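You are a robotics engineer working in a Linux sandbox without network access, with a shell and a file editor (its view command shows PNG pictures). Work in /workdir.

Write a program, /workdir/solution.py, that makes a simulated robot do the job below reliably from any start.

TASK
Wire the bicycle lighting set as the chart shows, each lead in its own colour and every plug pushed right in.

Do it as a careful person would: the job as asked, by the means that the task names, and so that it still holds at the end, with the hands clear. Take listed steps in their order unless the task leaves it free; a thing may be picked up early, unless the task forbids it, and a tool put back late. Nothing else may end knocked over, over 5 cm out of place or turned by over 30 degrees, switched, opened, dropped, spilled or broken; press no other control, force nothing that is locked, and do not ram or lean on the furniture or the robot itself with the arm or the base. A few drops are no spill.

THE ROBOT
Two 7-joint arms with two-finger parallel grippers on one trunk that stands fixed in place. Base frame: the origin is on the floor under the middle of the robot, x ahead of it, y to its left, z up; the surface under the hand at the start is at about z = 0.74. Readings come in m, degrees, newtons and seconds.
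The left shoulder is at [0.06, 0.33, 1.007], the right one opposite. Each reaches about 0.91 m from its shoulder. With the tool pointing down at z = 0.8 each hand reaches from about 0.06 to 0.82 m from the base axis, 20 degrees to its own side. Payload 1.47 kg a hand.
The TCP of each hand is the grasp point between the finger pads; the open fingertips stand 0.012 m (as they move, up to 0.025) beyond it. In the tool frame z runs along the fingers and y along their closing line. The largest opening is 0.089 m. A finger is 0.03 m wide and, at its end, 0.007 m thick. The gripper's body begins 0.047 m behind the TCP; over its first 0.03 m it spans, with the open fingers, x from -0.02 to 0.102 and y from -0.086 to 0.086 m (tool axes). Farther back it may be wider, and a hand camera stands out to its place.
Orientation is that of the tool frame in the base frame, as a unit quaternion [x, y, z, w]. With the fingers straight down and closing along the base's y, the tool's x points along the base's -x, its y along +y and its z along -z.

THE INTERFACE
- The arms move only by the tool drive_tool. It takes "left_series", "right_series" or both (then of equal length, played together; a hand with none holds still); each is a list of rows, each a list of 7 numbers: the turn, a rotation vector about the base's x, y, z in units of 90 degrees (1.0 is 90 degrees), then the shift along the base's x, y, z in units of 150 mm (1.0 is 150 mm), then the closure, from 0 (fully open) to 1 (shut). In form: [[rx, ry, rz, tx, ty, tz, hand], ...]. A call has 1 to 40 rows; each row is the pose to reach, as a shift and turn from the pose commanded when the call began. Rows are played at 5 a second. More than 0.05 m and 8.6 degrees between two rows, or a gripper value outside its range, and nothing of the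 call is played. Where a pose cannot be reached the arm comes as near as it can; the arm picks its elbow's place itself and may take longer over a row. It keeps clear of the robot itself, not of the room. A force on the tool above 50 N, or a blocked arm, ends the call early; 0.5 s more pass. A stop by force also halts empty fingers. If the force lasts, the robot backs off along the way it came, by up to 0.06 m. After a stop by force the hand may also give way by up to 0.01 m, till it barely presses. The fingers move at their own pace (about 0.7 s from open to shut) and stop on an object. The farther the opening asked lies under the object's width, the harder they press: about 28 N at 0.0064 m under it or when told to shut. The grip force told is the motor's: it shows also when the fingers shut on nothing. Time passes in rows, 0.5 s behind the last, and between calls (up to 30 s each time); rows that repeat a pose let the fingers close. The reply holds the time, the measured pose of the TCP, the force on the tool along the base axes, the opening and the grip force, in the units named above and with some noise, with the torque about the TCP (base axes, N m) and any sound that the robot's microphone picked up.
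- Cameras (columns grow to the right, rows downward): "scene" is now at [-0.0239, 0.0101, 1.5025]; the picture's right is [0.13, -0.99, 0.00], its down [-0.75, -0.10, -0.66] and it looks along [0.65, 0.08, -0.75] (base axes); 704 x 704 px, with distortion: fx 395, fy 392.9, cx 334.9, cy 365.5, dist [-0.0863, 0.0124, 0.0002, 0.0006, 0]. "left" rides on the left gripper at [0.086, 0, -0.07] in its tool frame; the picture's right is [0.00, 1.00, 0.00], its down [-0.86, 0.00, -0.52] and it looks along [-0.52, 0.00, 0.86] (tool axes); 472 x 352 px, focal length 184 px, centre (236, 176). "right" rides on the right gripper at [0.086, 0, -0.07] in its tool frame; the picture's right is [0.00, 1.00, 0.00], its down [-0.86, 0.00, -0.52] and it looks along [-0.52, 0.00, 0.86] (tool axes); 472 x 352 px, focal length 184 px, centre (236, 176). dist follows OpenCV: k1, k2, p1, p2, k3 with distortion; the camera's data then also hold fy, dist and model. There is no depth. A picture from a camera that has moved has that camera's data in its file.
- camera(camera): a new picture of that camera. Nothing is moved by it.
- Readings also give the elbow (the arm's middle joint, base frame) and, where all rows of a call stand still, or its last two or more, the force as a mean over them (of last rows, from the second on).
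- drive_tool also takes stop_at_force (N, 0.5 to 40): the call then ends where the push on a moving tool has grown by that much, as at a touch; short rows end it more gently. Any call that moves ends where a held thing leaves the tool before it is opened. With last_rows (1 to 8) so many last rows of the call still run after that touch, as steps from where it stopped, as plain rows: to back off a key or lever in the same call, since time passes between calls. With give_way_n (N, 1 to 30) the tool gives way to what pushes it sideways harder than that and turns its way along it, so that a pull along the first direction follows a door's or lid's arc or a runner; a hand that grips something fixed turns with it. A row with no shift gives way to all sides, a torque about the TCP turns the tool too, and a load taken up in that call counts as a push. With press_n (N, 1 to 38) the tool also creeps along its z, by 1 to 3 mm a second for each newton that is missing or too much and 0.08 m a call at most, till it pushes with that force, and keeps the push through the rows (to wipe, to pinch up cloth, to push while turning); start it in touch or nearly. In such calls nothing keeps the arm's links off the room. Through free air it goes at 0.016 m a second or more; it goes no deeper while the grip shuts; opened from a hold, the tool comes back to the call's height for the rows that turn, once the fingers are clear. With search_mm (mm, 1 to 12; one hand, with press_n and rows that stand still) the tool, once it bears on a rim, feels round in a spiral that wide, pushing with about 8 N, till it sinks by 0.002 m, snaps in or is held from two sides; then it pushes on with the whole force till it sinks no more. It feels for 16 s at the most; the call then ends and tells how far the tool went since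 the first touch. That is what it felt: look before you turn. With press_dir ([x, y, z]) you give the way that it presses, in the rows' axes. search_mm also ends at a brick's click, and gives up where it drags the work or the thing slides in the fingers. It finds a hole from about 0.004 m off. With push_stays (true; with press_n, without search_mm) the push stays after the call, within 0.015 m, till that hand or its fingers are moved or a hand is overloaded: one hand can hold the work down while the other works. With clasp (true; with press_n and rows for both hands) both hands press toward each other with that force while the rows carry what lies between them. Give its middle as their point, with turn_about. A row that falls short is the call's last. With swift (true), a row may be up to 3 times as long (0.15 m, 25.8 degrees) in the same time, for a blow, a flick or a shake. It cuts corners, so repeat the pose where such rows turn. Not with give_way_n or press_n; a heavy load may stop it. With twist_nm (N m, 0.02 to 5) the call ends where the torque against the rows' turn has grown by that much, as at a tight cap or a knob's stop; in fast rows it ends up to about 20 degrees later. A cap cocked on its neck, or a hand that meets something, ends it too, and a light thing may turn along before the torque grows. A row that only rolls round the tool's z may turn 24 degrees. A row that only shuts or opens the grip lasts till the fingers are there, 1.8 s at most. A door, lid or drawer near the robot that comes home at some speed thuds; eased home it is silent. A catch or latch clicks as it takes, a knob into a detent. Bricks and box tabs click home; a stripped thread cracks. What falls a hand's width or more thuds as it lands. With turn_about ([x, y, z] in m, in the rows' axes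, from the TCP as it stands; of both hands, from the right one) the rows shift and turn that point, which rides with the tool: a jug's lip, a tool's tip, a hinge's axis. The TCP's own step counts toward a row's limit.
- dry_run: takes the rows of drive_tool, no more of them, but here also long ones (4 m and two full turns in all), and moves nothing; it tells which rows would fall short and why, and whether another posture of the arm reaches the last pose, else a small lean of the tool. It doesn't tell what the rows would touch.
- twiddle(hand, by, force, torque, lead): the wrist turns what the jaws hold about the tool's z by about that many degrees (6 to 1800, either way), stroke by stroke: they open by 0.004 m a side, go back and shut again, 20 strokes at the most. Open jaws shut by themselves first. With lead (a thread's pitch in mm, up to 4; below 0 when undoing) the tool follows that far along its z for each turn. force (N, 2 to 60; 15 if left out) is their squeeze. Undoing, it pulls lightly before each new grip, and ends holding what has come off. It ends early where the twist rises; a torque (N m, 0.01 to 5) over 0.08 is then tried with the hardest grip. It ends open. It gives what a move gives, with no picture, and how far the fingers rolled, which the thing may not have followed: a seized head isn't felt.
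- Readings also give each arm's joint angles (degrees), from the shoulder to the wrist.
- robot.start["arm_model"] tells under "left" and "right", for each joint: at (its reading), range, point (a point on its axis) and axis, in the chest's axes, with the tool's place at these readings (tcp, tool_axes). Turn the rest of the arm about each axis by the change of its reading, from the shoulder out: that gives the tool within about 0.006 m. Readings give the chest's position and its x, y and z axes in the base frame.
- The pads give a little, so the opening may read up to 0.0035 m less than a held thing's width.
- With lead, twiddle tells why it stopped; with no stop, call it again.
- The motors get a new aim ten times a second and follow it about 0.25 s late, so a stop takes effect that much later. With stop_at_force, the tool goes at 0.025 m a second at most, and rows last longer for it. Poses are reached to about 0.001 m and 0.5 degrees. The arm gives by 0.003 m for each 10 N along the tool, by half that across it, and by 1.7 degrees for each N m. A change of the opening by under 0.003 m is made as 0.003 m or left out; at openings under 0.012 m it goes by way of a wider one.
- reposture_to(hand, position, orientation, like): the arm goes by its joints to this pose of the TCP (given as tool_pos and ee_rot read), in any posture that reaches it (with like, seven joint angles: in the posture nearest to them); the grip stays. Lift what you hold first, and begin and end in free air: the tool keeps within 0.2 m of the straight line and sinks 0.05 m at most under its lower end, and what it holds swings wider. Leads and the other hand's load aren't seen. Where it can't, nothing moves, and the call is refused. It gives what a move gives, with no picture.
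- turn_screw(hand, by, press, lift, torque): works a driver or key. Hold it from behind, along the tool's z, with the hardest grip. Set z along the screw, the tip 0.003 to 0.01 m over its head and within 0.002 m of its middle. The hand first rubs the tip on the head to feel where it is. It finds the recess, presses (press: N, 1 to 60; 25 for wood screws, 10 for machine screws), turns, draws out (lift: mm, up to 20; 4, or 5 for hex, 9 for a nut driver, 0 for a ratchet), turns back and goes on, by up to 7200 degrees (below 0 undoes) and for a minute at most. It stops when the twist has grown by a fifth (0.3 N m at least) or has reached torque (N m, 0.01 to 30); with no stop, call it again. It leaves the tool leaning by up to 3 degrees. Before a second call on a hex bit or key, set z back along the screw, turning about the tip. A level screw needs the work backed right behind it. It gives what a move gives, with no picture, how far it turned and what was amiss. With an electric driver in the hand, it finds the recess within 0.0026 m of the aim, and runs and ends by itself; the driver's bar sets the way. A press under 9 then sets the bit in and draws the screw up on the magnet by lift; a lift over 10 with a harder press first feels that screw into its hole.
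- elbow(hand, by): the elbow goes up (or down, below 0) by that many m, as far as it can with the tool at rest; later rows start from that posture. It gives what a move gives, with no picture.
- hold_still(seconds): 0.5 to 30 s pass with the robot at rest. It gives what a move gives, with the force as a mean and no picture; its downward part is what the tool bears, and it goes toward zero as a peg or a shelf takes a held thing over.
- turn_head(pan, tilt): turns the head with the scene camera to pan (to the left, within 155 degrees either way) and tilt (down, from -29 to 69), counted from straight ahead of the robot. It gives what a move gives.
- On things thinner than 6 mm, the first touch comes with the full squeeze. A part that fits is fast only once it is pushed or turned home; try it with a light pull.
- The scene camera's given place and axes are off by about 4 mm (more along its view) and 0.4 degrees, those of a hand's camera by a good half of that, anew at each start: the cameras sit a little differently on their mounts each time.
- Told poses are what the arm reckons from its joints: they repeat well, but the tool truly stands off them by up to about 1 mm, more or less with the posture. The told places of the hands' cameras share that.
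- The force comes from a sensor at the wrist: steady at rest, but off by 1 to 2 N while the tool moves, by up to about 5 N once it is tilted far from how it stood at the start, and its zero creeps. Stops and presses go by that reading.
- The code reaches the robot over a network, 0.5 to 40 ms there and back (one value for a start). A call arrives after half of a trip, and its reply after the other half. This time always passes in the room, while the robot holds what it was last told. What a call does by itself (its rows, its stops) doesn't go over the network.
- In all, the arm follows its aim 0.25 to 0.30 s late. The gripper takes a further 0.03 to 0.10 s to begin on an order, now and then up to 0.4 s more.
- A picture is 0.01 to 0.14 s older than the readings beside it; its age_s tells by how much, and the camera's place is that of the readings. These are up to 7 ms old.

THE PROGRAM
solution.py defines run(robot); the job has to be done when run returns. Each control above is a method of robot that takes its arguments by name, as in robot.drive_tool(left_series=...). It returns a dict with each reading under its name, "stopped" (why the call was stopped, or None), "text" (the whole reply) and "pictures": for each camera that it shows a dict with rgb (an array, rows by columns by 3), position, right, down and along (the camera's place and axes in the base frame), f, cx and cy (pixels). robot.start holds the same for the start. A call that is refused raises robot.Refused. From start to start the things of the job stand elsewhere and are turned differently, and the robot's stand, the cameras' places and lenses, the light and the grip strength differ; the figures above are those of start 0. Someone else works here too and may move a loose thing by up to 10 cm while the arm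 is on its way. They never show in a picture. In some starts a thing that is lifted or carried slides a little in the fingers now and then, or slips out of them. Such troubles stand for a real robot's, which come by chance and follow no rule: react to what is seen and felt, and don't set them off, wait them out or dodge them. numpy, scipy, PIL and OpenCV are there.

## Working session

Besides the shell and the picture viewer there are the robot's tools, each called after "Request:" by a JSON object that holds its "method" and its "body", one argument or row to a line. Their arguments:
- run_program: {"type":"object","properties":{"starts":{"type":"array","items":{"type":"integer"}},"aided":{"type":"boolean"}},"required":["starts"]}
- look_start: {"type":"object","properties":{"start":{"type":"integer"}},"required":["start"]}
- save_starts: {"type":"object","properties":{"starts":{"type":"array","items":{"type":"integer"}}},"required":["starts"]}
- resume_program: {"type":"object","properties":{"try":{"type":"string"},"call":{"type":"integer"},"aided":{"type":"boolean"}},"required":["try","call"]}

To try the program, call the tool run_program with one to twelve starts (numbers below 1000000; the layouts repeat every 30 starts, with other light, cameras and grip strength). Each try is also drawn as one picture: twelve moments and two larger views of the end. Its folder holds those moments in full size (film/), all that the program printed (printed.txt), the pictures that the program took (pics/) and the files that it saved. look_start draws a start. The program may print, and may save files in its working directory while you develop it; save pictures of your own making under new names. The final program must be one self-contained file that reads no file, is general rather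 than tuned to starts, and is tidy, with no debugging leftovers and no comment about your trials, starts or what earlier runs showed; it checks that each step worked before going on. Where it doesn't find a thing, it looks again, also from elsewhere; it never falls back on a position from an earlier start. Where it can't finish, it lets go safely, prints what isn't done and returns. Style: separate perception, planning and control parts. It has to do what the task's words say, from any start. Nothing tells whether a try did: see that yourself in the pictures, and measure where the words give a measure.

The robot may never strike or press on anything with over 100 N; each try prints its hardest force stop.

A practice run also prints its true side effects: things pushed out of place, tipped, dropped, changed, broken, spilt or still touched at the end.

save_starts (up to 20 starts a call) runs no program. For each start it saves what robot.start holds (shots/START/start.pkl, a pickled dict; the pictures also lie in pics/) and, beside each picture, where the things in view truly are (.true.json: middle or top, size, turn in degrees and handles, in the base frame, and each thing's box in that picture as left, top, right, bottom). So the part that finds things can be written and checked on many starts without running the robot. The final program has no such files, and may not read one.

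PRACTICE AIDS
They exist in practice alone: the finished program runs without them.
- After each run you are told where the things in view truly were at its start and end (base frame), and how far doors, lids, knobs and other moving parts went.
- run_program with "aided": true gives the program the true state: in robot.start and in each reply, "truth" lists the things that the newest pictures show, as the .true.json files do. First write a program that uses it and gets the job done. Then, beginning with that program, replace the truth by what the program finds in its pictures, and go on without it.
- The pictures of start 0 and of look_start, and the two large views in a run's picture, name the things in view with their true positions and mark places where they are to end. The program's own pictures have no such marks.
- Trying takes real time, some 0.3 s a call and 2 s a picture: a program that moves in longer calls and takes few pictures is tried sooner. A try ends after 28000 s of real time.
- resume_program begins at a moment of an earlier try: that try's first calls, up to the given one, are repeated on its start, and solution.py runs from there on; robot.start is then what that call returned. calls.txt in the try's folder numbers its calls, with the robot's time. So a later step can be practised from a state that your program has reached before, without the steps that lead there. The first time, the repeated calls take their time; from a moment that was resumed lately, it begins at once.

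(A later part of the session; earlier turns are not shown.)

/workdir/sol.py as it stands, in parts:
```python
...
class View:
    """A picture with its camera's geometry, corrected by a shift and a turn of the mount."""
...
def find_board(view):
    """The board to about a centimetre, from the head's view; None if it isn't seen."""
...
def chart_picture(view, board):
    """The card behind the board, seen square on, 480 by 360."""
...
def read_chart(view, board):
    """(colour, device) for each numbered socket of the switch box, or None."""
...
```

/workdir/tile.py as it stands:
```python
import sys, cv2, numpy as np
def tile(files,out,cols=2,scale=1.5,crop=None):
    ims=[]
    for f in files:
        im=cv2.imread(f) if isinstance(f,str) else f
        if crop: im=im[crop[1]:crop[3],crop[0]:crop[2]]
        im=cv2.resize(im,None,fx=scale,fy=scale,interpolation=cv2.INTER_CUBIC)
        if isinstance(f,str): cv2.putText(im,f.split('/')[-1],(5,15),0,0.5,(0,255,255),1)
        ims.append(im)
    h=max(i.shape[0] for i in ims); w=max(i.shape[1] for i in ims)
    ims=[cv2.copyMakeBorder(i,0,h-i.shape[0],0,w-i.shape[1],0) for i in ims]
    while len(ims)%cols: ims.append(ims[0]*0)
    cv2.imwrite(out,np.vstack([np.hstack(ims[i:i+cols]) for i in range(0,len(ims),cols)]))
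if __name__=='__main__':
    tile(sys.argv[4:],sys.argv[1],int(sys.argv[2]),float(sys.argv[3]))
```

```bash
cd /workdir; cat src/c_plan.py
```

```text
# ============================================================================
# Planning
# ============================================================================

SIDES = {"left": 1, "right": -1}
HAND_PITCH = 6                      # the hand leans back by this much on a level plug
GRIP_BACK = 0.0035                  # so that the fingers end short of the socket's face
FINGER_LENGTH = 0.025               # beyond the TCP, with the fingers nearly shut
FINGER_HALF_WIDTH = 0.015
TOUCH_Z = TABLE_Z + FINGER_LENGTH   # the TCP's height when the fingertips are on the table
CARRY_HEIGHT = 0.07
TRAVEL_Z = 0.93

# Corners of the hand (ahead, left, up from the TCP) that must stay off the board.
HAND_CORNERS = np.vstack([grid((-0.024, 0.024), (-0.03, 0.03), [-FINGER_LENGTH]),
                          grid((-0.025, 0.025), (-0.066, 0.066), [0.06]),
                          grid([-0.106], (-0.022, 0.022), [0.06])])


# ---- the hand and what it holds --------------------------------------------

def tool_rotation(numbers):
    """The tool frame, as a matrix, of hands with these poses."""
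    return np.swapaxes(heading_axes(numbers[..., 3], numbers[..., 4]), -1, -2) * (-1, 1, -1)


def many_poses(points, z, yaw, pitch=0):
    """The numbers of poses above these points, one to a row."""
    return np.stack(np.broadcast_arrays(points[..., 0], points[..., 1], z, yaw, pitch), -1)


@dataclass(frozen=True)
class Grip:
    """Where a held plug is in the hand: its offset in the hand's axes, its tilt against them."""
    ahead: float
    up: float
    pitch: float

    @classmethod
    def between(cls, hand, plug):
        ahead, _, up = hand.axes @ (plug.position - hand.position)
        return cls(ahead, up, plug.pitch - hand.pitch)

    def hand(self, plug):
        hand = replace(plug, pitch=plug.pitch - self.pitch)
        return Pose(*(plug.position - (self.ahead, 0, self.up) @ hand.axes), hand.yaw, hand.pitch)


def grasp_pose(plug, floor=TABLE_Z):
    """The hand's pose for taking a plug, with the fingertips just above `floor`."""
    pitch = HAND_PITCH + float(np.clip(plug.pitch, -22, 18))
    tips = plug.position - GRIP_BACK * plug.axes[0]
    lowest = FINGER_HALF_WIDTH * abs(np.sin(np.radians(pitch)))
    tips[2] = max(tips[2] - 0.0037, TABLE_Z + 0.0012 + lowest, floor + 0.0003 + lowest)
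    return Pose(*(tips + FINGER_LENGTH * heading_axes(plug.yaw, pitch)[2]), plug.yaw, pitch)


def overreach(board, hand):
    """How far a hand in this pose would stand into the board; below 0 when it is clear."""
    return float(board.local(hand.position + HAND_CORNERS @ hand.axes)[:, 0].max())


def backed_off(board, hand, margin=0.012):
    """The same pose, moved away from the board as far as is needed."""
    back = max(overreach(board, hand) + margin, 0)
    return Pose(*(hand.position - back * heading_axes(board.yaw, 0)[0]), hand.yaw, hand.pitch)


def lookouts(board, hand):
    """Hand poses that show a thing from above and from both sides before it is gripped."""
    level = replace(hand, z=max(hand.z, TOUCH_Z), pitch=HAND_PITCH)
    return [backed_off(board, pose) for pose in (
        replace(level, pitch=0).shifted(ahead=0.055, up=0.085),
        level.shifted(ahead=0.015, left=0.045, up=0.06),
        level.shifted(ahead=0.015, left=-0.045, up=0.06))]


def carry_path(board, start, end):
    """Hand poses from one place to another, above the leads and away from the board."""
    (depth0, along0, _), (depth1, along1, _) = board.local(start.position), board.local(end.position)
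    lane = -min(0.04 + 0.35 * abs(along1 - along0), 0.2)
    path = []
    for part in (0, 0.25, 0.8, 1):
        depth = depth0 + part * (depth1 - depth0)
        place = board.point(min(depth, lane) if 0 < part < 1 else depth,
                            along0 + part * (along1 - along0), CARRY_HEIGHT + FINGER_LENGTH)
        pose = Pose(*place, *(start.numbers[3:] + part * (end.numbers[3:] - start.numbers[3:])))
        path.append(backed_off(board, pose) if 0 < part < 1 else pose)
    return path + [end]


# ---- the arms' reach --------------------------------------------------------

SWIVELS = (-40, -20, 0, 20, 40, 58, 72)


@dataclass(frozen=True)
class Posture:
    """An arm, the range that its wrist works in, and the angle of its third joint.

    The wrist rolls a little less than a full turn, and its gap lies near the heading of
    the sockets.  So there are two ranges of headings, one on each side of the gap, and a
    thing has to be taken and put in the same range.
    """
    side: str
    wrist: int
    swivel: int


POSTURES = [Posture(side, wrist, swivel) for side in SIDES for wrist in (0, 1) for swivel in SWIVELS]


def limit_strain(room):
    """0 for a joint that is well inside its range, 1 near its end, inf beyond."""
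    return np.where(room > 4, np.clip(1 - room / 20, 0, 1), np.inf)


class Kinematics:
    """An arm's joint angles for a hand that points down, tabled by distance and height."""

    RADII = np.arange(0.1, 0.95, 0.01)
    HEIGHTS = np.arange(0.72, 1.2, 0.05)
    ELBOW_RANGE = (42, 175)         # a straighter or more folded arm is too weak or too cramped
    WRIST_LENGTH = 0.27
    SHOULDER_ROOM = 0.24            # kept between a hand and the other arm's shoulder

    def __init__(self, start, side):
        model, chest = start["arm_model"][side], np.array(start["chest axes"])
        self.sign, self.readings = SIDES[side], np.array(model["at"])
        self.points = np.array(model["point"]) @ chest + start["chest position"]
        self.joint_axes = unit(np.array(model["axis"]) @ chest)
        self.tcp = np.array(model["tcp"]) @ chest + start["chest position"]
        self.tool = (np.array(model["tool_axes"]) @ chest).T
        limits = np.array(model["range"])
        limits[3], self.roll_limit = self.ELBOW_RANGE, limits[6, 1]

        radius, z, swivel = grid(self.RADII, self.HEIGHTS, SWIVELS).T
        joints, reached = self.inverse(np.c_[self.points[0, :2] + np.outer(radius, (1, 0)), z], swivel)
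        room = np.minimum(joints - limits[:, 0], limits[:, 1] - joints)[:, 1:6].min(1)
        strain = np.where(reached, limit_strain(room) + abs(swivel - 15) / 150, np.inf)
        self.strain = strain.reshape(len(self.RADII), len(self.HEIGHTS), -1)
        self.table = joints.reshape(*self.strain.shape, 7)

    def forward(self, joints):
        turn, shift = np.tile(np.eye(3), (len(joints), 1, 1)), np.zeros((len(joints), 3))
        points, axes = [], []
        for point, axis, angle in zip(self.points, self.joint_axes, (joints - self.readings).T):
            points.append(turn @ point + shift)
            axes.append(turn @ axis)
            turn = turn @ Rotation.from_rotvec(angle[:, None] * axis, degrees=True).as_matrix()
            shift = points[-1] - turn @ point
        return turn @ self.tcp + shift, turn @ self.tool, np.stack(points, 1), np.stack(axes, 1)

    def inverse(self, places, swivel):
        """Joint angles, with the third one given, for a hand heading straight ahead."""
        joints = np.array([0, 25, 0, 110, 0, 55, -180]) + np.outer(swivel, (-0.8, 0, 1, 0, -0.4, 0, 0.4))
        wanted = tool_rotation(np.zeros(5))
        for _ in range(20):
            tcp, tool, points, axes = self.forward(joints)
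            twist = Rotation.from_matrix(wanted @ np.swapaxes(tool, 1, 2)).as_rotvec()
            error = np.c_[places - tcp, 0.3 * twist]
            rates = np.concatenate([np.cross(axes, tcp[:, None] - points), 0.3 * axes], 2)
            rates[:, 2] = 0
            normal = np.swapaxes(rates, 1, 2) @ rates + 1e-4 * np.eye(6)
            step = (rates @ np.linalg.solve(normal, error[..., None]))[..., 0]
            joints += np.degrees(step) * 0.3 / np.maximum(abs(step).max(1, keepdims=True), 0.3)
        return joints, abs(error).max(1) < 5e-4

    def look_up(self, numbers):
        """The table's cells for these poses, and their bearings from the shoulder."""
        lean = heading_axes(numbers[..., 3], numbers[..., 4])[..., 2, :] - (0, 0, 1)
        place = numbers[..., :3] + self.WRIST_LENGTH * lean
        reach = place[..., :2] - self.points[0, :2]
        cells = tuple(np.searchsorted((axis[1:] + axis[:-1]) / 2, value) for axis, value in
                      ((self.RADII, np.linalg.norm(reach, axis=-1)), (self.HEIGHTS, place[..., 2])))
        return cells, bearing(reach)

    def strains(self, numbers):
        """The strain of each of this arm's POSTURES in these poses; inf where it can't be taken."""
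        cells, direction = self.look_up(numbers)
        roll = self.table[..., 6][cells] + self.sign * (numbers[..., 3] - direction)[..., None]
        cramped = np.linalg.norm(numbers[..., :2] - self.points[0, :2] * (1, -1), axis=-1) < self.SHOULDER_ROOM
        strain = np.where(cramped[..., None], np.inf, self.strain[cells])
        return np.concatenate([strain + limit_strain(self.roll_limit - abs(roll + turn))
                               for turn in (0, 360)], -1)

    def joints(self, pose, posture):
        cells, direction = self.look_up(pose.numbers)
        turns = np.array([-self.sign * direction, 0, 0, 0, 0, 0,
                          self.sign * (pose.yaw - direction) + 360 * posture.wrist])
        return self.table[cells][SWIVELS.index(posture.swivel)] + turns


# ---- the next move ---------------------------------------------------------

@dataclass(frozen=True)
class Move:
    colour: str
    posture: Posture
    place: Pose                     # of the plug or the piece of cord that is gripped


@dataclass(frozen=True)
class Wiring(Move):
    """Take a plug to its socket."""
    socket: int


@dataclass(frozen=True)
class Placing(Move):
    """Take a plug and put it down where it lies better for being wired."""
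    goal: Pose


@dataclass(frozen=True)
class Shift(Move):
    """Take a lead by its cord, and let go of it at the end of the hand's `path`."""
    path: list


def resting_lead(step, turning):
    """A lead at rest as its cord's point `step` sees it, from one plug's middle to the other's."""
    corners = np.vstack([HALF_LEAD, HALF_LEAD[::-1] * (1, -1)]) * (1, turning)
    run = np.r_[0, np.cumsum(np.linalg.norm(np.diff(corners, axis=0), axis=1))]
    stations = np.r_[0, PLUG_TIP + np.arange(0, CORD_LENGTH, CORD_STEP), run[-1]]
    points = np.stack([np.interp(stations, run, part) for part in (*corners.T, 0 * run)], -1)
    return (points - points[step + 1]) @ heading_axes(bearing(points[step + 3] - points[step - 1]), 0).T


def loop_cover(board, sockets, plug):
    """Whether a lead that hangs between these sockets will lie over or round this plug."""
    depth, along, _ = board.local(plug.position)
    ends = SOCKET_ALONG[list(sockets)]
    slack = np.sqrt(CORD_LENGTH ** 2 - np.ptp(ends) ** 2) / 2
    return ends.min() - 0.03 < along < ends.max() + 0.03 and depth > -0.05 - 0.85 * slack


def cheapest(options):
    """Of pairs of a cost and a move, the move that costs least; None if none can be done."""
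    cost, move = min(options, key=lambda option: option[0], default=(np.inf, None))
    return move if np.isfinite(cost) else None


class Planner:
    """Chooses the next move.

    A lead is begun only when it lies on top of the others and near its sockets, and one posture
    serves both to take a plug and to push it in.  Otherwise it is first lifted by its bend and
    laid down where all this holds.  A lead with one plug in is handled by the other plug; only
    where the fingers can't get at that is it drawn out by the cord.
    """

    LONGEST_DRAG = 0.45             # from a socket to the plug that is left on the table
    MOST_STRAIN = 2.4

    def __init__(self, kinematics, board, chart):
        self.kinematics, self.board, self.chart = kinematics, board, chart
        self.seats = np.array([board.seat(socket).position for socket in range(len(SOCKET_ALONG))])
        self.pushing = np.max([self.strains(many_poses(self.seats, z, board.yaw, HAND_PITCH))
                               for z in (0.8, 0.87)], 0)
        self.done = []              # the moves that worked
        self.failures = []          # since the last of them: place, and penalty by posture
        self.bad_places = []        # where the fingers couldn't get at a plug

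    # ---- what has happened so far ----

    def note_success(self, move):
        self.done.append(move)
        self.failures = []

    def note_failure(self, move, blocked):
        alike = [(other.side, other.wrist) == (move.posture.side, move.posture.wrist) for other in POSTURES]
        self.failures.append((move.place.position, 0.5 + 0.6 * np.array(alike) + 3 * blocked))
        if blocked and not isinstance(move, Shift):
            self.bad_places.append(move.place.position)

    def penalty(self, point):
        return sum(cost for place, cost in self.failures if np.linalg.norm(place - point) < 0.025)

    def moves_running(self, colour):
        """How many of the latest moves were all with this lead."""
        return len(list(itertools.takewhile(lambda move: move.colour == colour, self.done[::-1])))

    # ---- costs ----

    def strains(self, numbers):
        return np.concatenate([arm.strains(numbers) for arm in self.kinematics.values()], -1)

    def taking(self, points, yaw):
        """The strain of each posture in looking at and gripping things that lie like this."""
        lookout = points + 0.045 * heading_axes(yaw, 0)[..., 0, :]
        return np.maximum(self.strains(many_poses(points, TOUCH_Z, yaw, HAND_PITCH)),
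                          self.strains(many_poses(lookout, TOUCH_Z + 0.085, yaw)))

    def gripping(self, plug):
        """The cost of each posture in taking a plug where it lies."""
        clear = overreach(self.board, grasp_pose(plug)) < 0
        return self.taking(plug.position, plug.yaw) + (self.penalty(plug.position) if clear else np.inf)

    def plug_costs(self, layout, colour, points, yaw, socket):
        """How badly plugs in these places would lie for being wired."""
        line = points[:, None] + np.linspace(-0.03, 0.03, 5)[:, None] * heading_axes(yaw, 0)[:, None, 0]
        costs = 8 * np.clip(1 - layout.room(colour, line).min(1) / 0.04, 0, 1) ** 2
        taking = np.maximum(self.taking(points, wrap(yaw) - 8), self.taking(points, wrap(yaw) + 8))
        strain = np.maximum(taking, self.pushing[socket]).min(1)
        costs += np.where(strain < self.MOST_STRAIN - 0.6, strain, 6)
        costs += 4 * np.linalg.norm(points - self.seats[socket], axis=1)
        costs += abs(wrap(yaw - self.board.yaw)) / 200
        for place in self.bad_places:
            costs += 3 * (np.linalg.norm((points - place)[:, :2], axis=1) < 0.03)
        depth, along, _ = self.board.local(points).T
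        nearest = -0.065 - 0.04 * abs(np.sin(np.radians(yaw - self.board.yaw)))
        inside = (depth > 0.035 - TABLE_FRONT) & (depth < nearest) & (abs(along) < TABLE_HALF_WIDTH - 0.06)
        return np.where(inside, costs, np.inf)

    # ---- which lead, and which kind of move ----

    def targets(self, lead):
        """The socket for each end, such that the cord doesn't cross itself."""
        sockets = sorted(self.chart[lead.colour])
        reverse = lead.turning < 0 if lead.sockets[0] is None else lead.sockets[0] != sockets[0]
        return sockets[::-1] if reverse else sockets

    def order(self, layout):
        """The unfinished leads in the order in which the fewest are buried or dragged about."""
        def harm(first, later):
            lead, other = layout.leads[first], layout.leads[later]
            swept = [*self.board.local(lead.points)[:, 1], *SOCKET_ALONG[list(self.chart[first])]]
            total = (layout.lies_over(later, first) > -0.3) + 9 * (len(other.loose) < len(lead.loose))
            for plug in (other.ends[end] for end in other.loose):
                total += 0.5 * loop_cover(self.board, self.chart[first], plug)
                total += 0.1 * (min(swept) < self.board.local(plug.position)[1] < max(swept))
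            return total + 5 * bool(self.moves_running(later))

        colours = [colour for colour, lead in layout.leads.items() if lead.loose]
        harms = {pair: harm(*pair) for pair in itertools.permutations(colours, 2)}
        return min(itertools.permutations(colours),
                   key=lambda order: sum(harms[pair] for pair in itertools.combinations(order, 2)))

    def move(self, layout, colour):
        """The next move for a lead, or None."""
        lead = layout.leads[colour]
        if len(lead.loose) == 1:
            return self.wiring(lead, 1) or self.placing(layout, lead, 1) or self.tug(layout, lead)
        sockets, shifts = self.targets(lead), self.moves_running(colour)
        drags = [np.linalg.norm(self.seats[sockets[end]] - lead.ends[1 - end].position) for end in (0, 1)]
        first = int(np.argmax(drags))
        wirings = [self.wiring(lead, end) for end in (first, 1 - first)]
        wiring = wirings[0] or (wirings[1] if np.ptp(drags) < 0.05 or shifts else None)
        buried = any(layout.lies_over(other, colour) > (0.7 if shifts else -0.3)
                     for other in layout.leads if other != colour)
        far = max(drags) > self.LONGEST_DRAG + 0.08 * shifts
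        if wiring and (shifts >= 2 or not (buried or far or any(lead.hidden))):
            return wiring
        return (self.lift_out(layout, lead) or wirings[0] or wirings[1]
                or self.placing(layout, lead, first) or self.placing(layout, lead, 1 - first))

    # ---- moves by a plug ----

    def wiring(self, lead, end):
        """The best way to wire one of a lead's plugs as it lies, or None."""
        plug, socket = lead.ends[end], self.targets(lead)[end]
        costs = np.maximum(self.gripping(plug), self.pushing[socket] + self.penalty(plug.position))
        if costs.min() < self.MOST_STRAIN:
            return Wiring(lead.colour, POSTURES[costs.argmin()], plug, socket)
        return None

    def placing(self, layout, lead, end):
        """The best way to put one of a lead's plugs where it can be wired from, or None."""
        plug = lead.ends[end]
        gripping = self.gripping(plug)
        if gripping.min() >= self.MOST_STRAIN:
            return None
        return self.resting(layout, lead.colour, plug, self.targets(lead)[end],
                            np.where(gripping < self.MOST_STRAIN, gripping, np.inf))

    def resting(self, layout, colour, plug, socket, posture_costs):
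        """The best Placing for a plug, given what each posture costs; None if there is none."""
        depth, along, turn = grid(np.arange(-0.29, -0.07, 0.015), np.arange(-0.5, 0.5, 0.015),
                                  np.arange(-90, 91, 10)).T
        points, yaw = self.board.point(depth, along, PLUG_HALF[2]), self.board.yaw + turn
        costs = self.plug_costs(layout, colour, points, yaw, socket)
        costs += 2 * np.linalg.norm(points - plug.position, axis=1)
        other = self.seats[sum(self.chart[colour]) - socket]
        costs += 50 * np.maximum(np.linalg.norm(points - other, axis=1) - 0.8 * CORD_LENGTH, 0)
        totals = costs[:, None] + self.taking(points, yaw) + posture_costs
        row, posture = np.unravel_index(totals.argmin(), totals.shape)
        return cheapest([(totals.min(), Placing(colour, POSTURES[posture], plug, Pose(*points[row], yaw[row])))])

    def putting_back(self, layout, wiring):
        """Where to put down a plug that didn't go in."""
        same = np.where([posture == wiring.posture for posture in POSTURES], 0, np.inf)
        placing = self.resting(layout, wiring.colour, wiring.place, wiring.socket, same)
        return placing.goal if placing else wiring.place

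    # ---- moves by the cord ----

    def holds(self, layout, lead, ideal):
        """A few places, near the cord's step `ideal`, to take a lead by: step, pose and cost."""
        cord, holds = lead.cord, []
        for step in range(5, min(len(cord) - 2, int(CORD_LENGTH / CORD_STEP) - 3)):
            place = Pose(*cord[step], bearing(cord[step + 2] - cord[step - 2]))
            rest = np.vstack([lead.points[:step + 1], lead.points[step + 16:]])
            room = min(layout.room(lead.colour, cord[step - 2:step + 3]).min(),
                       np.linalg.norm(rest[:, :2] - cord[step, :2], axis=1).min())
            cost = 8 * max(1 - room / 0.03, 0) ** 2 + abs(step - ideal) * 0.04 * len(lead.loose) ** 2
            cost += 30 * (place.z - CORD_Z) + np.min(self.penalty(place.position))
            reach = self.taking(place.position, np.array([place.yaw, wrap(place.yaw + 180)]))
            holds.append((cost + reach.min(), step, place, cost))
        chosen = []
        for total, step, place, cost in sorted(holds, key=lambda hold: hold[0]):
            if np.isfinite(total) and all(abs(step - other) >= 6 for other, _, _ in chosen):
                chosen.append((step, place, cost))
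        return chosen[:6]

    def shifts(self, colour, place, costs, stations):
        """The best Shift, with its cost, for each of the two ways round that the hand can hold a cord.

        Each cost belongs to a path; the stations hold the paths' points, heights and turns.
        """
        best = np.argsort(costs)[:3000]
        stations = [(np.broadcast_to(points, (len(costs), 3))[best], TOUCH_Z + height, turns[best])
                    for points, height, turns in stations]
        for start in (place, turned_round(place)):
            poses = np.array([many_poses(points, z, start.yaw + turns) for points, z, turns in stations])
            strains = np.maximum(self.strains(poses).max(0), self.taking(start.position, start.yaw))
            totals = costs[best, None] + strains + self.penalty(place.position)
            row, posture = np.unravel_index(totals.argmin(), totals.shape)
            path = [backed_off(self.board, Pose(*numbers), margin=0.005) for numbers in poses[:, row]]
            if overreach(self.board, start) < -0.005:
                yield totals.min(), Shift(colour, POSTURES[posture], start, path)

    def lift_out(self, layout, lead):
        """The best way to lift a loose lead until its plugs hang, and lay it down again; or None."""
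        options = []
        for step, place, cost in self.holds(layout, lead, CORD_LENGTH / CORD_STEP / 2):
            shape = resting_lead(step, lead.turning)
            strands = [shape[step + 1::-1], shape[step + 1:]]
            middle = (shape[0] + shape[-1]) / 2
            length = np.linalg.norm(shape[[0, -1]], axis=1).max() + PLUG_TIP

            depth, along, turn = grid(np.arange(-0.3, -0.07, 0.015), np.arange(-0.52, 0.53, 0.015),
                                      np.arange(-100, 101, 10)).T
            yaw = self.board.yaw + turn - bearing(middle)
            frames, turns = heading_axes(yaw, 0), wrap(yaw - place.yaw)
            hands = self.board.point(depth, along, 0) - middle @ frames
            costs = np.where(self.board.local(hands)[:, 0] < -0.1, cost + abs(turns) / 400, np.inf)
            for strand, socket in zip(strands, self.targets(lead)):
                costs += self.plug_costs(layout, lead.colour, hands + strand[-1] @ frames,
                                         yaw + bearing(strand[-1] - strand[-3]), socket)
                cord = hands[:, None] + strand[::4] @ frames
                costs += 2 * np.mean(layout.room(lead.colour, cord) < 0.01, 1)
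                costs += 60 * np.maximum(-TABLE_FRONT - self.board.local(cord)[..., 0], 0).mean(1)

            inward = max(0.06 - TABLE_FRONT - self.board.local(place.position)[0], 0)
            top = place.position + inward * heading_axes(self.board.yaw, 0)[0]
            touches = hands + (length + 0.01) * unit(middle) @ frames
            arc = [(touches + np.sin(angle) * (hands - touches), max(length * np.cos(angle), 0.008), turns)
                   for angle in np.linspace(0, np.pi / 2, 7)]
            for slant in (0, 0.3):
                over = [(top + part * (touches - top), length + 0.03, part * turns)
                        for part in np.linspace(slant, 1, 5)]
                options += self.shifts(lead.colour, place, costs + 3 * slant,
                                       [(place.position, 0.03, 0 * turns)] + over + arc)
        return cheapest(options)

    def tug(self, layout, lead):
        """The best way to draw a half-wired lead's plug out, trailing behind the hand; or None."""
        plug, options = lead.ends[1], []
        for step, place, cost in self.holds(layout, lead, len(lead.cord) - 6):
            steps = np.arange(-0.15, 0.151, 0.015)
            hands = place.position + grid(steps, steps, [0])
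            behind, tail = (plug.position - hands) * (1, 1, 0), place.distance(plug)
            turns = wrap(bearing(behind) - bearing(plug.position - place.position))
            costs = cost + 4 * np.linalg.norm(hands - place.position, axis=1) + abs(turns) / 60
            costs += self.plug_costs(layout, lead.colour, hands + tail * unit(behind), bearing(behind),
                                     self.targets(lead)[1])
            costs += 4 * np.clip(1 - layout.room(lead.colour, hands) / 0.03, 0, 1)
            tether = min(step * CORD_STEP, CORD_LENGTH - (len(lead.cord) - step) * CORD_STEP) - 0.07
            tether = max(tether, np.linalg.norm(place.position - lead.cord[0]))
            costs[(np.linalg.norm(hands - lead.cord[0], axis=1) > tether) | (abs(turns) > 75)
                  | (np.linalg.norm(behind, axis=1) < tail + 0.035)] = np.inf
            stations = [(place.position + part * (hands - place.position), height, part * turns)
                        for part, height in ((0, 0.025), (0.3, 0.04), (0.8, 0.04), (1, 0.008))]
            options += self.shifts(lead.colour, place, costs, stations)
        return cheapest(options)
```

```bash
cd /workdir; cat src/d_ctrl.py src/e_job.py
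```

```text
# ============================================================================
# Control
# ============================================================================

FULL_OPENING = 0.089
PLUG_OPENING = 0.022
NARROW_OPENING = 0.018              # leaves no room for a cord beside the plug
CORD_OPENING = 0.015


class Setback(Exception):
    """A step didn't work; the job goes on with a fresh look."""


class Blocked(Setback):
    """The fingers can't get at this place."""


class Arm:
    """One arm with its gripper and camera."""

    def __init__(self, robot, side):
        self.robot, self.side = robot, side
        self.kinematics = Kinematics(robot.start, side)
        self.reply = robot.start
        self.closure = 0.0
        self.heading = 0.0
        self.parked = False
        self.board = self.correction = None     # as this arm measures them

    def reading(self, name):
        return np.array(self.reply[f"{self.side}_{name}"])

    @property
    def pose(self):
        forward = -Rotation.from_quat(self.reading("ee_rot")).as_matrix()[:, 0]
        return Pose(*self.reading("tool_pos"), self.heading + wrap(bearing(forward) - self.heading),
                    np.degrees(np.arcsin(forward[2])))

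    @property
    def opening(self):
        return float(self.reading("grip_width"))

    @property
    def heard_snap(self):
        return "snap" in str(self.reply.get("heard"))

    def picture(self):
        return self.robot.camera(camera=self.side)["pictures"][self.side]

    def look(self):
        return TableView(self.picture(), self.board, self.correction)

    def look_from(self, pose):
        self.go(pose)
        return self.look()

    def drive(self, rows, **options):
        self.parked = False
        rows = [[*map(float, row), self.closure] for row in rows]
        self.reply = self.robot.drive_tool(**{f"{self.side}_series": rows}, **options)
        return not self.reply["stopped"]

    def rows(self, steps):
        """Rows that lead from the present pose through these poses."""
        turns = Rotation.from_matrix(tool_rotation(steps)) * Rotation.from_quat(self.reading("ee_rot")).inv()
        return np.c_[turns.as_rotvec(degrees=True) / 90, (steps[:, :3] - self.pose.position) / 0.15]

    def steps(self, path, stride, turn=7):
        steps, here = [], self.pose.numbers
        for there in (pose.numbers for pose in path):
            way = there - here
            count = int(max(np.linalg.norm(way[:3]) / stride, np.linalg.norm(way[3:]) / turn)) + 1
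            steps += list(here + np.outer(np.arange(1, count + 1) / count, way))
            here = there
        return np.array(steps)

    def follow(self, *path, stride=0.03, guard=None):
        """Go through these poses; with a guard, a push of so many newtons stops the hand."""
        steps = self.steps(path, stride)
        options = {"stop_at_force": guard} if guard else {}
        for part in np.array_split(steps, len(steps) // 24 + 1):
            rows = list(self.rows(part))
            done = self.drive(rows + [rows[-1]] * 2, **options)
            self.heading = part[-1, 3]
            if not done:
                return False
        return np.linalg.norm(self.pose.position - path[-1].position) < 0.004

    def go(self, *path, **options):
        if not self.follow(*path, **options):
            raise Setback(f"the {self.side} hand didn't get through ({self.reply['stopped']})")

    def settle(self, pose):
        """Take out what is left of the way to a pose that has nearly been reached."""
        if np.linalg.norm(self.pose.position - pose.position) > 0.0004:
            self.follow(pose)

    def can_follow(self, *path):
        rows = [[*map(float, row), self.closure] for row in self.rows(self.steps(path, 0.09, 25)[:40])]
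        return not any("short" in key for key in self.robot.dry_run(**{f"{self.side}_series": rows}))

    def set_opening(self, opening):
        self.closure = 1 - opening / FULL_OPENING
        self.drive(np.zeros((2, 6)))

    def press(self, direction, force, seconds, **options):
        self.drive(np.zeros((int(5 * seconds), 6)), press_n=force,
                   press_dir=[float(part) for part in direction], **options)

    def push_along(self, direction):
        return float(-self.reading("wrist_force") @ direction)

    def swing(self, pose, posture):
        """Through free air to a pose, into this posture."""
        self.parked = False
        self.reply = self.robot.reposture_to(
            hand=self.side, position=pose.position.tolist(), like=self.kinematics.joints(pose, posture).tolist(),
            orientation=Rotation.from_matrix(tool_rotation(pose.numbers)).as_quat().tolist())
        self.heading = pose.yaw
        if self.reply["stopped"]:
            raise Setback(f"the {self.side} arm was stopped ({self.reply['stopped']})")

    def reach_down(self, hand, opening, between=None):
        """Lower the open fingers round a thing; returns how far short of `hand` a touch stopped them.

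        If cords pass close above, the fingers go in shut down to the height `between`, and part them.
        """
        if between is not None:
            self.set_opening(0)
        above = hand.shifted(up=0.022) if between is None else replace(hand, z=between + FINGER_LENGTH)
        self.go(above.shifted(up=0.03))
        self.go(above, **({} if between is None else {"stride": 0.005, "guard": 3}))
        self.set_opening(opening)
        self.follow(hand, stride=0.004, guard=3.5)
        return self.pose.z - hand.z

    def release(self, height=0.06):
        """Open the fingers and draw them straight up; if they catch, open wider and pull a little more."""
        start = self.pose
        self.set_opening(PLUG_OPENING)
        for guard in (4, 4, 6, 10, 15):
            if self.follow(start.shifted(up=height), stride=0.02, guard=guard):
                return
            self.follow(start.shifted(up=0.003), guard=4)
            self.set_opening(0.035)
            height = min(height + 0.05, 0.2)
        raise Setback(f"the {self.side} hand is caught")

    def rise(self):
        if self.pose.z < TRAVEL_Z - 0.01:
            low = replace(self.pose, z=max(self.pose.z, TABLE_Z + 0.12))
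            self.follow(low, backed_off(self.board, replace(self.pose, z=TRAVEL_Z), margin=0.06))

    def park(self):
        """Stand beside the table's end, out of the head's view of it."""
        if not self.parked:
            self.rise()
            sign = SIDES[self.side]
            self.swing(Pose(0.44, 0.6 * sign, 0.96, 65 * sign, HAND_PITCH), Posture(self.side, 0, 40))
            self.parked = True

    def approach(self, pose, posture=None):
        """From wherever the hand is to a pose near the board, coming from above."""
        high = backed_off(self.board, replace(pose, z=max(pose.z, TRAVEL_Z)), margin=0.06)
        if posture is None:
            strains = self.kinematics.strains(np.array([pose.numbers, high.numbers])).max(0)
            posture = [each for each in POSTURES if each.side == self.side][strains.argmin()]
        self.rise()
        self.swing(high, posture)
        self.go(pose)

    def visit(self, pose):
        """To a pose above the leads, directly if the arm is at work and can."""
        if self.parked or not self.can_follow(pose):
            self.approach(pose)
        else:
            self.go(pose)


class Job:
    """The whole task, step by step."""

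    # Poses for measuring the sockets: along, depth, height, turn outward, pitch.
    SURVEY_POSES = ((0.26, -0.12, 0.10, 10, 30), (0.20, -0.09, 0.085, -10, 12),
                    (0.10, -0.09, 0.085, 50, 12), (0.05, -0.05, 0.085, 0, 12))
    MOST_MOVES = 70
    RIGHT_IN = 0.001                # a plug that seems to stand out more is pushed again

    def __init__(self, robot):
        self.robot = robot
        self.troubles = (Setback, robot.Refused)
        self.arms = {side: Arm(robot, side) for side in SIDES}
        self.board = self.head_correction = self.planner = self.layout = None
        self.chart = {}                 # colour: its two sockets
        self.seated = set()
        self.missed = set()             # sockets that a plug has failed to go into
        self.tries = dict.fromkeys(COLOURS, 0)

    # ---- learning the set ----

    def park(self):
        for arm in self.arms.values():
            arm.park()

    def head_picture(self):
        self.park()
        return self.robot.camera(camera="scene")["pictures"]["scene"]

    def read_set(self):
        for pan, tilt in ((0, 48), (0, 36), (15, 44), (-15, 44)):
            self.robot.turn_head(pan=pan, tilt=tilt)
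            view = View(self.head_picture())
            rough = find_board(view)
            chart = rough and read_chart(view, rough)
            if chart:
                break
        else:
            raise Setback("the board and its chart couldn't be made out")
        labels = self.measure_sockets(rough)
        self.board = Board(*np.mean([(a.board.x, a.board.y, a.board.yaw) for a in self.arms.values()], 0))
        self.head_correction = np.r_[view.axes @ (self.board.x - rough.x, self.board.y - rough.y, 0), 0, 0, 0]
        for number, (socket, (colour, device)) in enumerate(zip(SWITCH_SOCKETS, chart), 1):
            self.chart[colour] = (socket, DEVICE_SOCKETS[labels.index(DEVICES[device])])
            print(f"chart: {number} - {colour} - {device}")
        self.planner = Planner({side: arm.kinematics for side, arm in self.arms.items()}, self.board, self.chart)

    def measure_sockets(self, rough):
        """Each arm measures its half of the board; returns the devices' labels from left to right."""
        for nearer in (0, 0.015, -0.02):
            inks = []
            for arm, sockets in zip(self.arms.values(), (DEVICE_SOCKETS[:3], DEVICE_SOCKETS[3:])):
                sign, arm.board, pictures = SIDES[arm.side], rough, []
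                for along, depth, height, turn, pitch in self.SURVEY_POSES:
                    pose = rough.pose(depth + nearer, sign * (along - nearer), height, sign * turn, pitch)
                    arm.visit(backed_off(rough, pose, margin=0.025))
                    pictures.append(arm.picture())
                arm.park()
                measured = calibrate(pictures, rough)
                if measured is None:
                    break
                arm.board, arm.correction = measured
                inks += [label_ink(View(pictures[0], arm.correction), arm.board, s) for s in sockets]
            else:
                labels = read_words(inks, list(DEVICES.values()))
                if labels:
                    return labels
        raise Setback("the sockets and their labels couldn't be made out")

    # ---- looking at the leads ----

    def open_sockets(self, colour):
        return [socket for socket in self.chart[colour] if socket not in self.seated]

    def find_leads(self, view, colours):
        leads = [find_lead(view, self.board, colour, [s for s in self.chart[colour] if s in self.seated])
                 for colour in colours]
        return {lead.colour: lead for lead in leads if lead}

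    def survey(self):
        """How the leads lie.  If the head sees none that is unfinished, the hands look as well."""
        scene = TableView(self.head_picture(), self.board, self.head_correction)
        leads = self.find_leads(scene, self.chart)
        for side, along in itertools.product(SIDES, (0.4, 0.12)):
            if not any(lead.loose for lead in leads.values()):
                arm = self.arms[side]
                arm.approach(self.board.pose(-0.16, along * SIDES[side], 0.26))
                leads.update(self.find_leads(arm.look(), set(self.chart) - set(leads)))
                arm.park()
        return Layout(scene, self.board, leads)

    def next_move(self):
        """A lead that has taken many tries waits until the others have had theirs."""
        self.layout = self.survey()
        colours = sorted(self.planner.order(self.layout), key=lambda colour: self.tries[colour] // 12)
        return next(filter(None, (self.planner.move(self.layout, colour) for colour in colours)), None)

    def close_in(self, move, hand, opening):
        """Bring the move's arm over a thing; returns it, and the view from above."""
        arm = self.arms[move.posture.side]
        arm.set_opening(opening)
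        arm.approach(lookouts(arm.board, hand)[0], move.posture)
        return arm, arm.look()

    # ---- moving a lead by its cord ----

    def shift(self, move):
        arm, view = self.close_in(move, move.place, CORD_OPENING)
        sides = lookouts(arm.board, move.place)[1:]
        if not arm.can_follow(*sides, replace(move.place, z=TOUCH_Z), *move.path):
            raise Setback(f"the {arm.side} arm can't carry the {move.colour} lead that way")
        views = [view] + [arm.look_from(pose) for pose in sides]
        cord = measure_cord(views, move.colour, move.place)
        if cord is None:
            raise Setback(f"the {move.colour} cord isn't where it was seen")
        near = surroundings(views, move.colour, cord, CORD_RADIUS)
        if near.covered or near.low and cord.z < CORD_Z + 0.005:
            raise Blocked(f"something lies close to the {move.colour} cord")
        over_table = arm.board.local(cord.position)[0] > -TABLE_FRONT - 0.025
        tips = max(cord.z - (0.003 if near.low else 0.006), TABLE_Z - 0.001 if over_table else 0)
        arm.reach_down(replace(cord, z=tips + FINGER_LENGTH), CORD_OPENING,
                       cord.z + 0.005 if near.high else None)
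        arm.set_opening(0)
        if not 0.0012 < arm.opening < 0.0045:
            raise Setback(f"the fingers didn't shut on the {move.colour} cord alone")
        arm.go(*move.path, guard=3)
        arm.release(0.1)

    # ---- moving a plug ----

    def place(self, move):
        arm, grip = self.pick(move, move.goal)
        self.put_down(arm, grip.hand(move.goal))

    def wire(self, move):
        seat = self.arms[move.posture.side].board.seat(move.socket)
        arm, grip = self.pick(move, seat.shifted(ahead=0.004))
        ready = grip.hand(seat.shifted(ahead=PLUG_HALF[0] - PLUG_TIP - 0.004, up=0.0005))
        try:
            self.carry(arm, ready.shifted(ahead=-0.008))
            arm.follow(ready)
            arm.settle(ready)
            if not self.push_home(arm, grip.hand(seat), feel=move.socket in self.missed):
                self.missed.add(move.socket)
                arm.follow(arm.pose.shifted(ahead=-0.015), stride=0.004, guard=8)
                raise Setback(f"the {move.colour} plug didn't go in")
        except Setback:
            if arm.opening > 0.008:
                self.put_down(arm, grip.hand(self.planner.putting_back(self.layout, move)))
            raise
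        arm.release()
        if not self.check_seat(arm, move.colour, move.socket):
            raise Setback(f"the {move.colour} plug didn't stay in")
        print(f"{move.colour} plug is in")

    def pick(self, move, goal):
        """Measure a plug from close by and grip it for the way to `goal`; returns arm and grip."""
        colour = move.colour
        arm, view = self.close_in(move, grasp_pose(move.place), PLUG_OPENING)
        found = [plug for score, plug in find_plugs(view, arm.board, colour) if score > 0.35]
        rough = min(found, key=move.place.distance, default=None)
        rough = rough and facing(view, colour, rough)
        if not rough or rough.distance(move.place) > 0.05 or abs(wrap(rough.yaw - move.place.yaw)) > 45:
            raise Setback(f"the {colour} plug isn't where it was seen")
        rough = replace(rough, yaw=move.place.yaw + wrap(rough.yaw - move.place.yaw))
        hand = grasp_pose(rough)
        sides = lookouts(arm.board, hand)[1:]
        if not arm.can_follow(*sides, hand, *carry_path(arm.board, hand, grasp_pose(goal))):
            raise Setback(f"the {arm.side} arm can't carry the {colour} plug that way")

        views = [view] + [arm.look_from(pose) for pose in sides]
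        plug = measure_plug(views, colour, rough)
        plug = replace(plug, yaw=hand.yaw + wrap(plug.yaw - hand.yaw))
        if min(plug_score(view, colour, plug) for view in views) < 0.25:
            raise Setback(f"the {colour} plug has moved")
        near = surroundings(views, colour, plug.shifted(ahead=-GRIP_BACK), PLUG_HALF[2])
        crowded = near.high or near.low
        hand = grasp_pose(plug, TABLE_Z + 2 * CORD_RADIUS * crowded)
        if near.covered or not -42 < plug.pitch < 35 or overreach(arm.board, hand) > 0:
            raise Blocked(f"the fingers can't get at the {colour} plug")
        top = plug.z + PLUG_HALF[2] + PLUG_HALF[0] * abs(np.sin(np.radians(plug.pitch)))
        short = arm.reach_down(hand, NARROW_OPENING if crowded else PLUG_OPENING,
                               top + 0.004 if near.high else None)
        if short > 0.002:
            raise Blocked(f"the fingers met something beside the {colour} plug")
        arm.set_opening(0)
        if not 0.011 < arm.opening < 0.0145:
            raise Setback(f"the fingers didn't shut on the {colour} plug alone")
        return arm, Grip.between(arm.pose, plug)

    def carry(self, arm, goal):
        arm.go(*carry_path(arm.board, arm.pose, goal), guard=5)
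        if arm.opening < 0.008:
            raise Setback("the plug slipped out of the fingers")

    def put_down(self, arm, hand):
        self.carry(arm, hand.shifted(up=0.015))
        arm.follow(hand.shifted(up=0.001), stride=0.003, guard=4)
        arm.release()

    def push_home(self, arm, home, feel=False):
        """Push until the plug snaps in, then take the load off; returns whether it went in."""
        inward = heading_axes(home.yaw, 0)[0]
        idle = arm.push_along(inward)

        def short():
            return (home.position - arm.pose.position) @ inward

        arm.press(inward, 10, 1.6, **({"search_mm": 6} if feel else {}))
        snapped = arm.heard_snap
        for force, needed in ((20, 0.011), (32, 0.0085), (38, 0.007)):
            if not snapped and -0.004 < short() < needed:
                arm.press(inward, force, 2)
                snapped = arm.heard_snap
        for _ in range(5):
            load = arm.push_along(inward) - idle
            if load < 2.5:
                break
            arm.drive([np.r_[0, 0, 0, -inward * load * 0.0003 / 0.15]] * 3)
        return snapped

    # ---- checking ----

    def gap(self, arm, colour, seat):
        """How far a plug stands out from its seat, as the hand above it sees; None if it is gone."""
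        gap = seating_gap(arm.look(), colour, seat)
        for left in (0.025, -0.025):
            if gap is None:
                arm.visit(grasp_pose(seat).shifted(left=left, up=0.085))
                gap = seating_gap(arm.look(), colour, seat)
        return gap

    def check_seat(self, arm, colour, socket):
        """Whether a plug is right in; one that stands out a little is gripped and pushed again."""
        seat = arm.board.seat(socket)
        gap, allowed = self.gap(arm, colour, seat), self.RIGHT_IN
        for _ in range(2):
            if gap is not None and gap > allowed:
                hand = grasp_pose(seat.shifted(ahead=-gap))
                arm.visit(hand.shifted(up=0.06))
                if arm.reach_down(hand, PLUG_OPENING) < 0.002:
                    arm.set_opening(0)
                    self.push_home(arm, grasp_pose(seat))
                    allowed = 2 * self.RIGHT_IN
                arm.release()
                gap = self.gap(arm, colour, seat)
        right_in = gap is not None and gap <= allowed
        (self.seated.add if right_in else self.seated.discard)(socket)
        return right_in

    def inspect(self):
        """Look at every plug once more; those that aren't in count as open again."""
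        colours = {socket: colour for colour, sockets in self.chart.items() for socket in sockets}
        for arm in self.arms.values():
            self.park()
            for socket in sorted(colours):
                if SOCKET_ALONG[socket] * SIDES[arm.side] > 0:
                    arm.visit(grasp_pose(arm.board.seat(socket)).shifted(up=0.06))
                    self.check_seat(arm, colours[socket], socket)
        self.park()

    # ---- the whole ----

    def let_go(self):
        """Put down whatever a hand holds, and take the fingers out from among the leads."""
        for arm in self.arms.values():
            holding = arm.closure == 1 and arm.opening > 0.001
            if holding and arm.pose.z > TOUCH_Z + 0.015:
                clear = backed_off(arm.board, arm.pose, margin=0.04)
                arm.follow(clear, replace(clear, z=TOUCH_Z + 0.008), guard=4)
            if holding or arm.pose.z < TOUCH_Z + 0.04:
                arm.release(0.15)

    def step(self):
        """Make the next move; returns False if there is none."""
        move = self.next_move()
        if move is None:
            return False
        self.tries[move.colour] += 1
        try:
            {Wiring: self.wire, Placing: self.place, Shift: self.shift}[type(move)](move)
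        except self.troubles as trouble:
            self.planner.note_failure(move, isinstance(trouble, Blocked))
            raise
        self.planner.note_success(move)
        return True

    def work(self):
        self.read_set()
        for _ in range(self.MOST_MOVES):
            try:
                if len(self.seated) == len(SOCKET_ALONG):
                    self.inspect()
                if len(self.seated) == len(SOCKET_ALONG) or not self.step():
                    return
            except self.troubles as trouble:
                print(f"trying again: {trouble}")
                self.let_go()


def run(robot):
    job = Job(robot)
    for part in (job.work, job.let_go, job.park):
        try:
            part()
        except job.troubles as trouble:
            print(f"stopped: {trouble}")
    undone = [colour for colour in job.chart if job.open_sockets(colour)] if job.chart else COLOURS
    print(f"not done: {', '.join(undone)}" if undone else "all leads are in")
```

```bash
cd /workdir; ls runs/011_start9 runs/011_start9/pics; cat t9.py; cat devio.py; cat show.py
```

```text
runs/011_start9:
__pycache__
calls.txt
dbg.txt
film
film.png
log.pkl
pics
printed.txt
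sol_used.py
solution.py

runs/011_start9/pics:
000_left.json
000_left.png
000_right.json
000_right.png
000_scene.json
000_scene.png
005_scene.json
005_scene.png
008_scene.json
008_scene.png
011_scene.json
011_scene.png
014_scene.json
014_scene.png
import sys,json,cv2,numpy as np,glob,time,os
from sol import *
import sol
from devio import *
oa=sol.assign; M=[]
def a(s,m):
    rows,cols=linear_sum_assignment(-s); ch=s[:,cols]; loss=np.diag(ch)[:,None]+np.diag(ch)-ch-ch.T
    M.append((round(float(loss[np.triu_indices(6,1)].min()),2),round(float(np.diag(ch).min()),2))); return oa(s,m)
sol.assign=a
RIGHT=[('red','DYNAMO'),('white','SPEEDOMETER'),('green','BATTERY'),('blue','HORN'),('yellow','FRONT LAMP'),('orange','REAR LAMP')]
fs=sorted(glob.glob('runs/010_start5/pics/0*scene.png'))[1:]+[sorted(glob.glob(d+'/pics/0*scene.png'))[1] for d in sorted(glob.glob('runs/0*')) if len(glob.glob(d+'/pics/0*scene.png'))>1][-18:]+sorted(glob.glob('shots/*/pics/000_scene.png'))
for f in fs:
    p=json.load(open(f[:-4]+'.json')); p['rgb']=cv2.imread(f)[...,::-1].copy()
    v=View(p); b=find_board(v); M.clear(); t=time.time()
    r=b and read_chart(v,b); print(f,'OK' if r==RIGHT else r,M,round(time.time()-t,1))
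for d in sorted(glob.glob('runs/010*')):
    R=Run(d[5:])
    if R.L['cal']['left'][0] is None: continue
    inks=[]; M.clear()
    for side,ss in(('left',DEVICE_SOCKETS[:3]),('right',DEVICE_SOCKETS[3:])):
        n=min(k for k,p in R.P.items() if p[1]==side); v=R.view(n); inks+=[label_ink(v,v.board,s) for s in ss]
    print(d,read_words(inks,list(DEVICES.values())),M)
import glob,pickle,re,cv2,numpy as np
def files(r):
    r=r if 'start' in r else r.replace('_','_start')
    allp=[f for f in sorted(glob.glob(f'runs/{r}/pics/*.png'),key=lambda f:int(f.split('/')[-1].split('_')[0])) if not f.split('/')[-1].startswith('000_')]
    ns=[int(m) for m in re.findall(r'#(\d+) cam ',open(f'runs/{r}/dbg.txt').read())]
    return dict(sorted(zip(ns[::-1],allp[::-1])))
class Run:
    def __init__(s,r):
        s.f=files(r); s.dir='runs/'+(r if 'start' in r else r.replace('_','_start')); s.L=pickle.load(open(s.dir+'/log.pkl','rb')); s.P={p[0]:p for p in s.L['pics']}
    def view(s,n):
        import sol
        _,c,p,r,T=s.P[n]; b,cor=s.L['cal'][c]; v=sol.TableView(dict(p,rgb=cv2.imread(s.f[n])[...,::-1].copy()),sol.Board(*b),cor); v.board=sol.Board(*b); v.truth=T; v.read=r; v.side=c; v.n=n
        return v
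import sys,cv2
from tile import tile
from devio import files
a=sys.argv[1:]; o={'-c':'4','-s':'1','-x':''}
for k in o:
    if k in a: i=a.index(k); o[k]=a[i+1]; del a[i:i+2]
ims=[]
for x in a:
    r,cs=x.split(':'); F=files(r)
    for c in cs.split(','):
        lo,hi=(c.split('-')*2)[:2]
        for n,f in F.items():
            if int(lo)<=n<=int(hi) and ('-' not in c or 'scene' not in f):
                im=cv2.imread(f)
                if 'scene' in f: im=cv2.resize(im[270:550,120:580],(472,352),interpolation=cv2.INTER_CUBIC)
                if o['-x']: x0,y0,x1,y1=[int(v) for v in o['-x'].split(',')]; im=im[y0:y1,x0:x1]
                im=cv2.resize(im,None,fx=float(o['-s']),fy=float(o['-s']),interpolation=cv2.INTER_CUBIC)
                cv2.putText(im,f'{r}:{n}',(3,13),0,0.45,(0,255,255),1); ims.append(im)
tile(ims,'v/a.png',int(o['-c']),1); print(len(ims))
```

View /workdir/runs/011_start9/pics/005_scene.png

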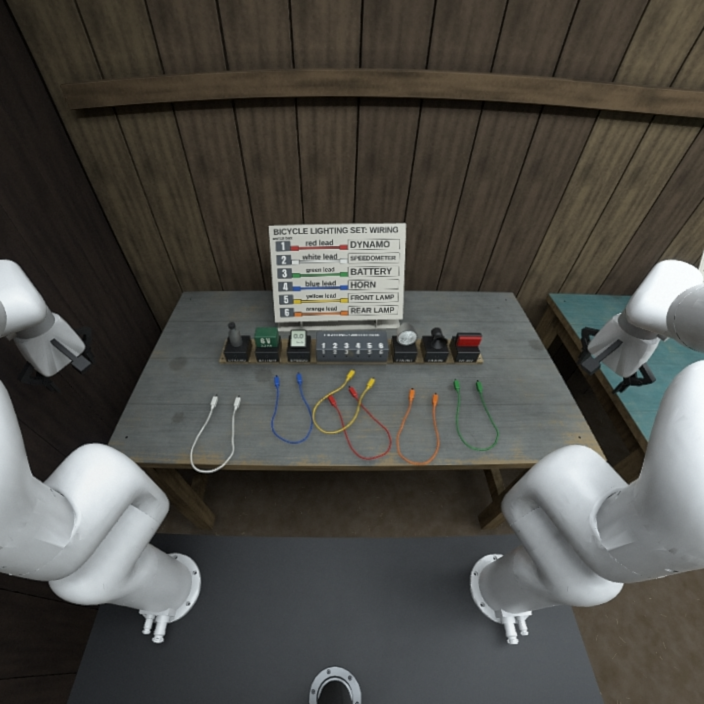

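```bash
cd /workdir; cat > t13.py <<'E'
import sys,json,cv2,numpy as np,glob,time,os
from sol import *
import sol
from tile import tile
oa=sol.assign; M=[]
def a(s,m):
    rows,cols=linear_sum_assignment(-s); ch=s[:,cols]; loss=np.diag(ch)[:,None]+np.diag(ch)-ch-ch.T
    M.append((round(float(loss[np.triu_indices(6,1)].min()),2),round(float(np.diag(ch).min()),2))); return oa(s,m)
sol.assign=a
ims=[]
for f in sorted(glob.glob('runs/011_start9/pics/*scene.png')):
    p=json.load(open(f[:-4]+'.json')); p['rgb']=cv2.imread(f)[...,::-1].copy()
    v=View(p); b=find_board(v); M.clear()
    print(f,b, b and read_chart(v,b),M)
    if b:
        c=chart_picture(v,b)
        if c is not None: ims.append(c[...,::-1].copy())
if ims: tile(ims,'v/a.png',3,1)
E
python t13.py
```

```text
runs/011_start9/pics/000_scene.png Board(x=np.float64(0.6640000000000001), y=np.float64(-0.05399999999999976), yaw=np.float64(-0.3)) None [(0.0, 0.0), (0.02, 0.48)]
runs/011_start9/pics/005_scene.png Board(x=np.float64(0.6620000000000001), y=np.float64(-0.05399999999999976), yaw=np.float64(0.0)) None [(1.37, 0.84), (0.01, 0.49)]
runs/011_start9/pics/008_scene.png Board(x=np.float64(0.6660000000000001), y=np.float64(-0.05199999999999977), yaw=np.float64(-0.3)) None [(1.36, 0.83), (0.01, 0.46)]
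runs/011_start9/pics/011_scene.png Board(x=np.float64(0.6640000000000001), y=np.float64(-0.05199999999999977), yaw=np.float64(-0.3)) None [(1.36, 0.85), (0.04, 0.45)]
runs/011_start9/pics/014_scene.png Board(x=np.float64(0.6640000000000001), y=np.float64(-0.055999999999999765), yaw=np.float64(0.0)) None [(1.37, 0.84), (0.0, 0.45)]
```

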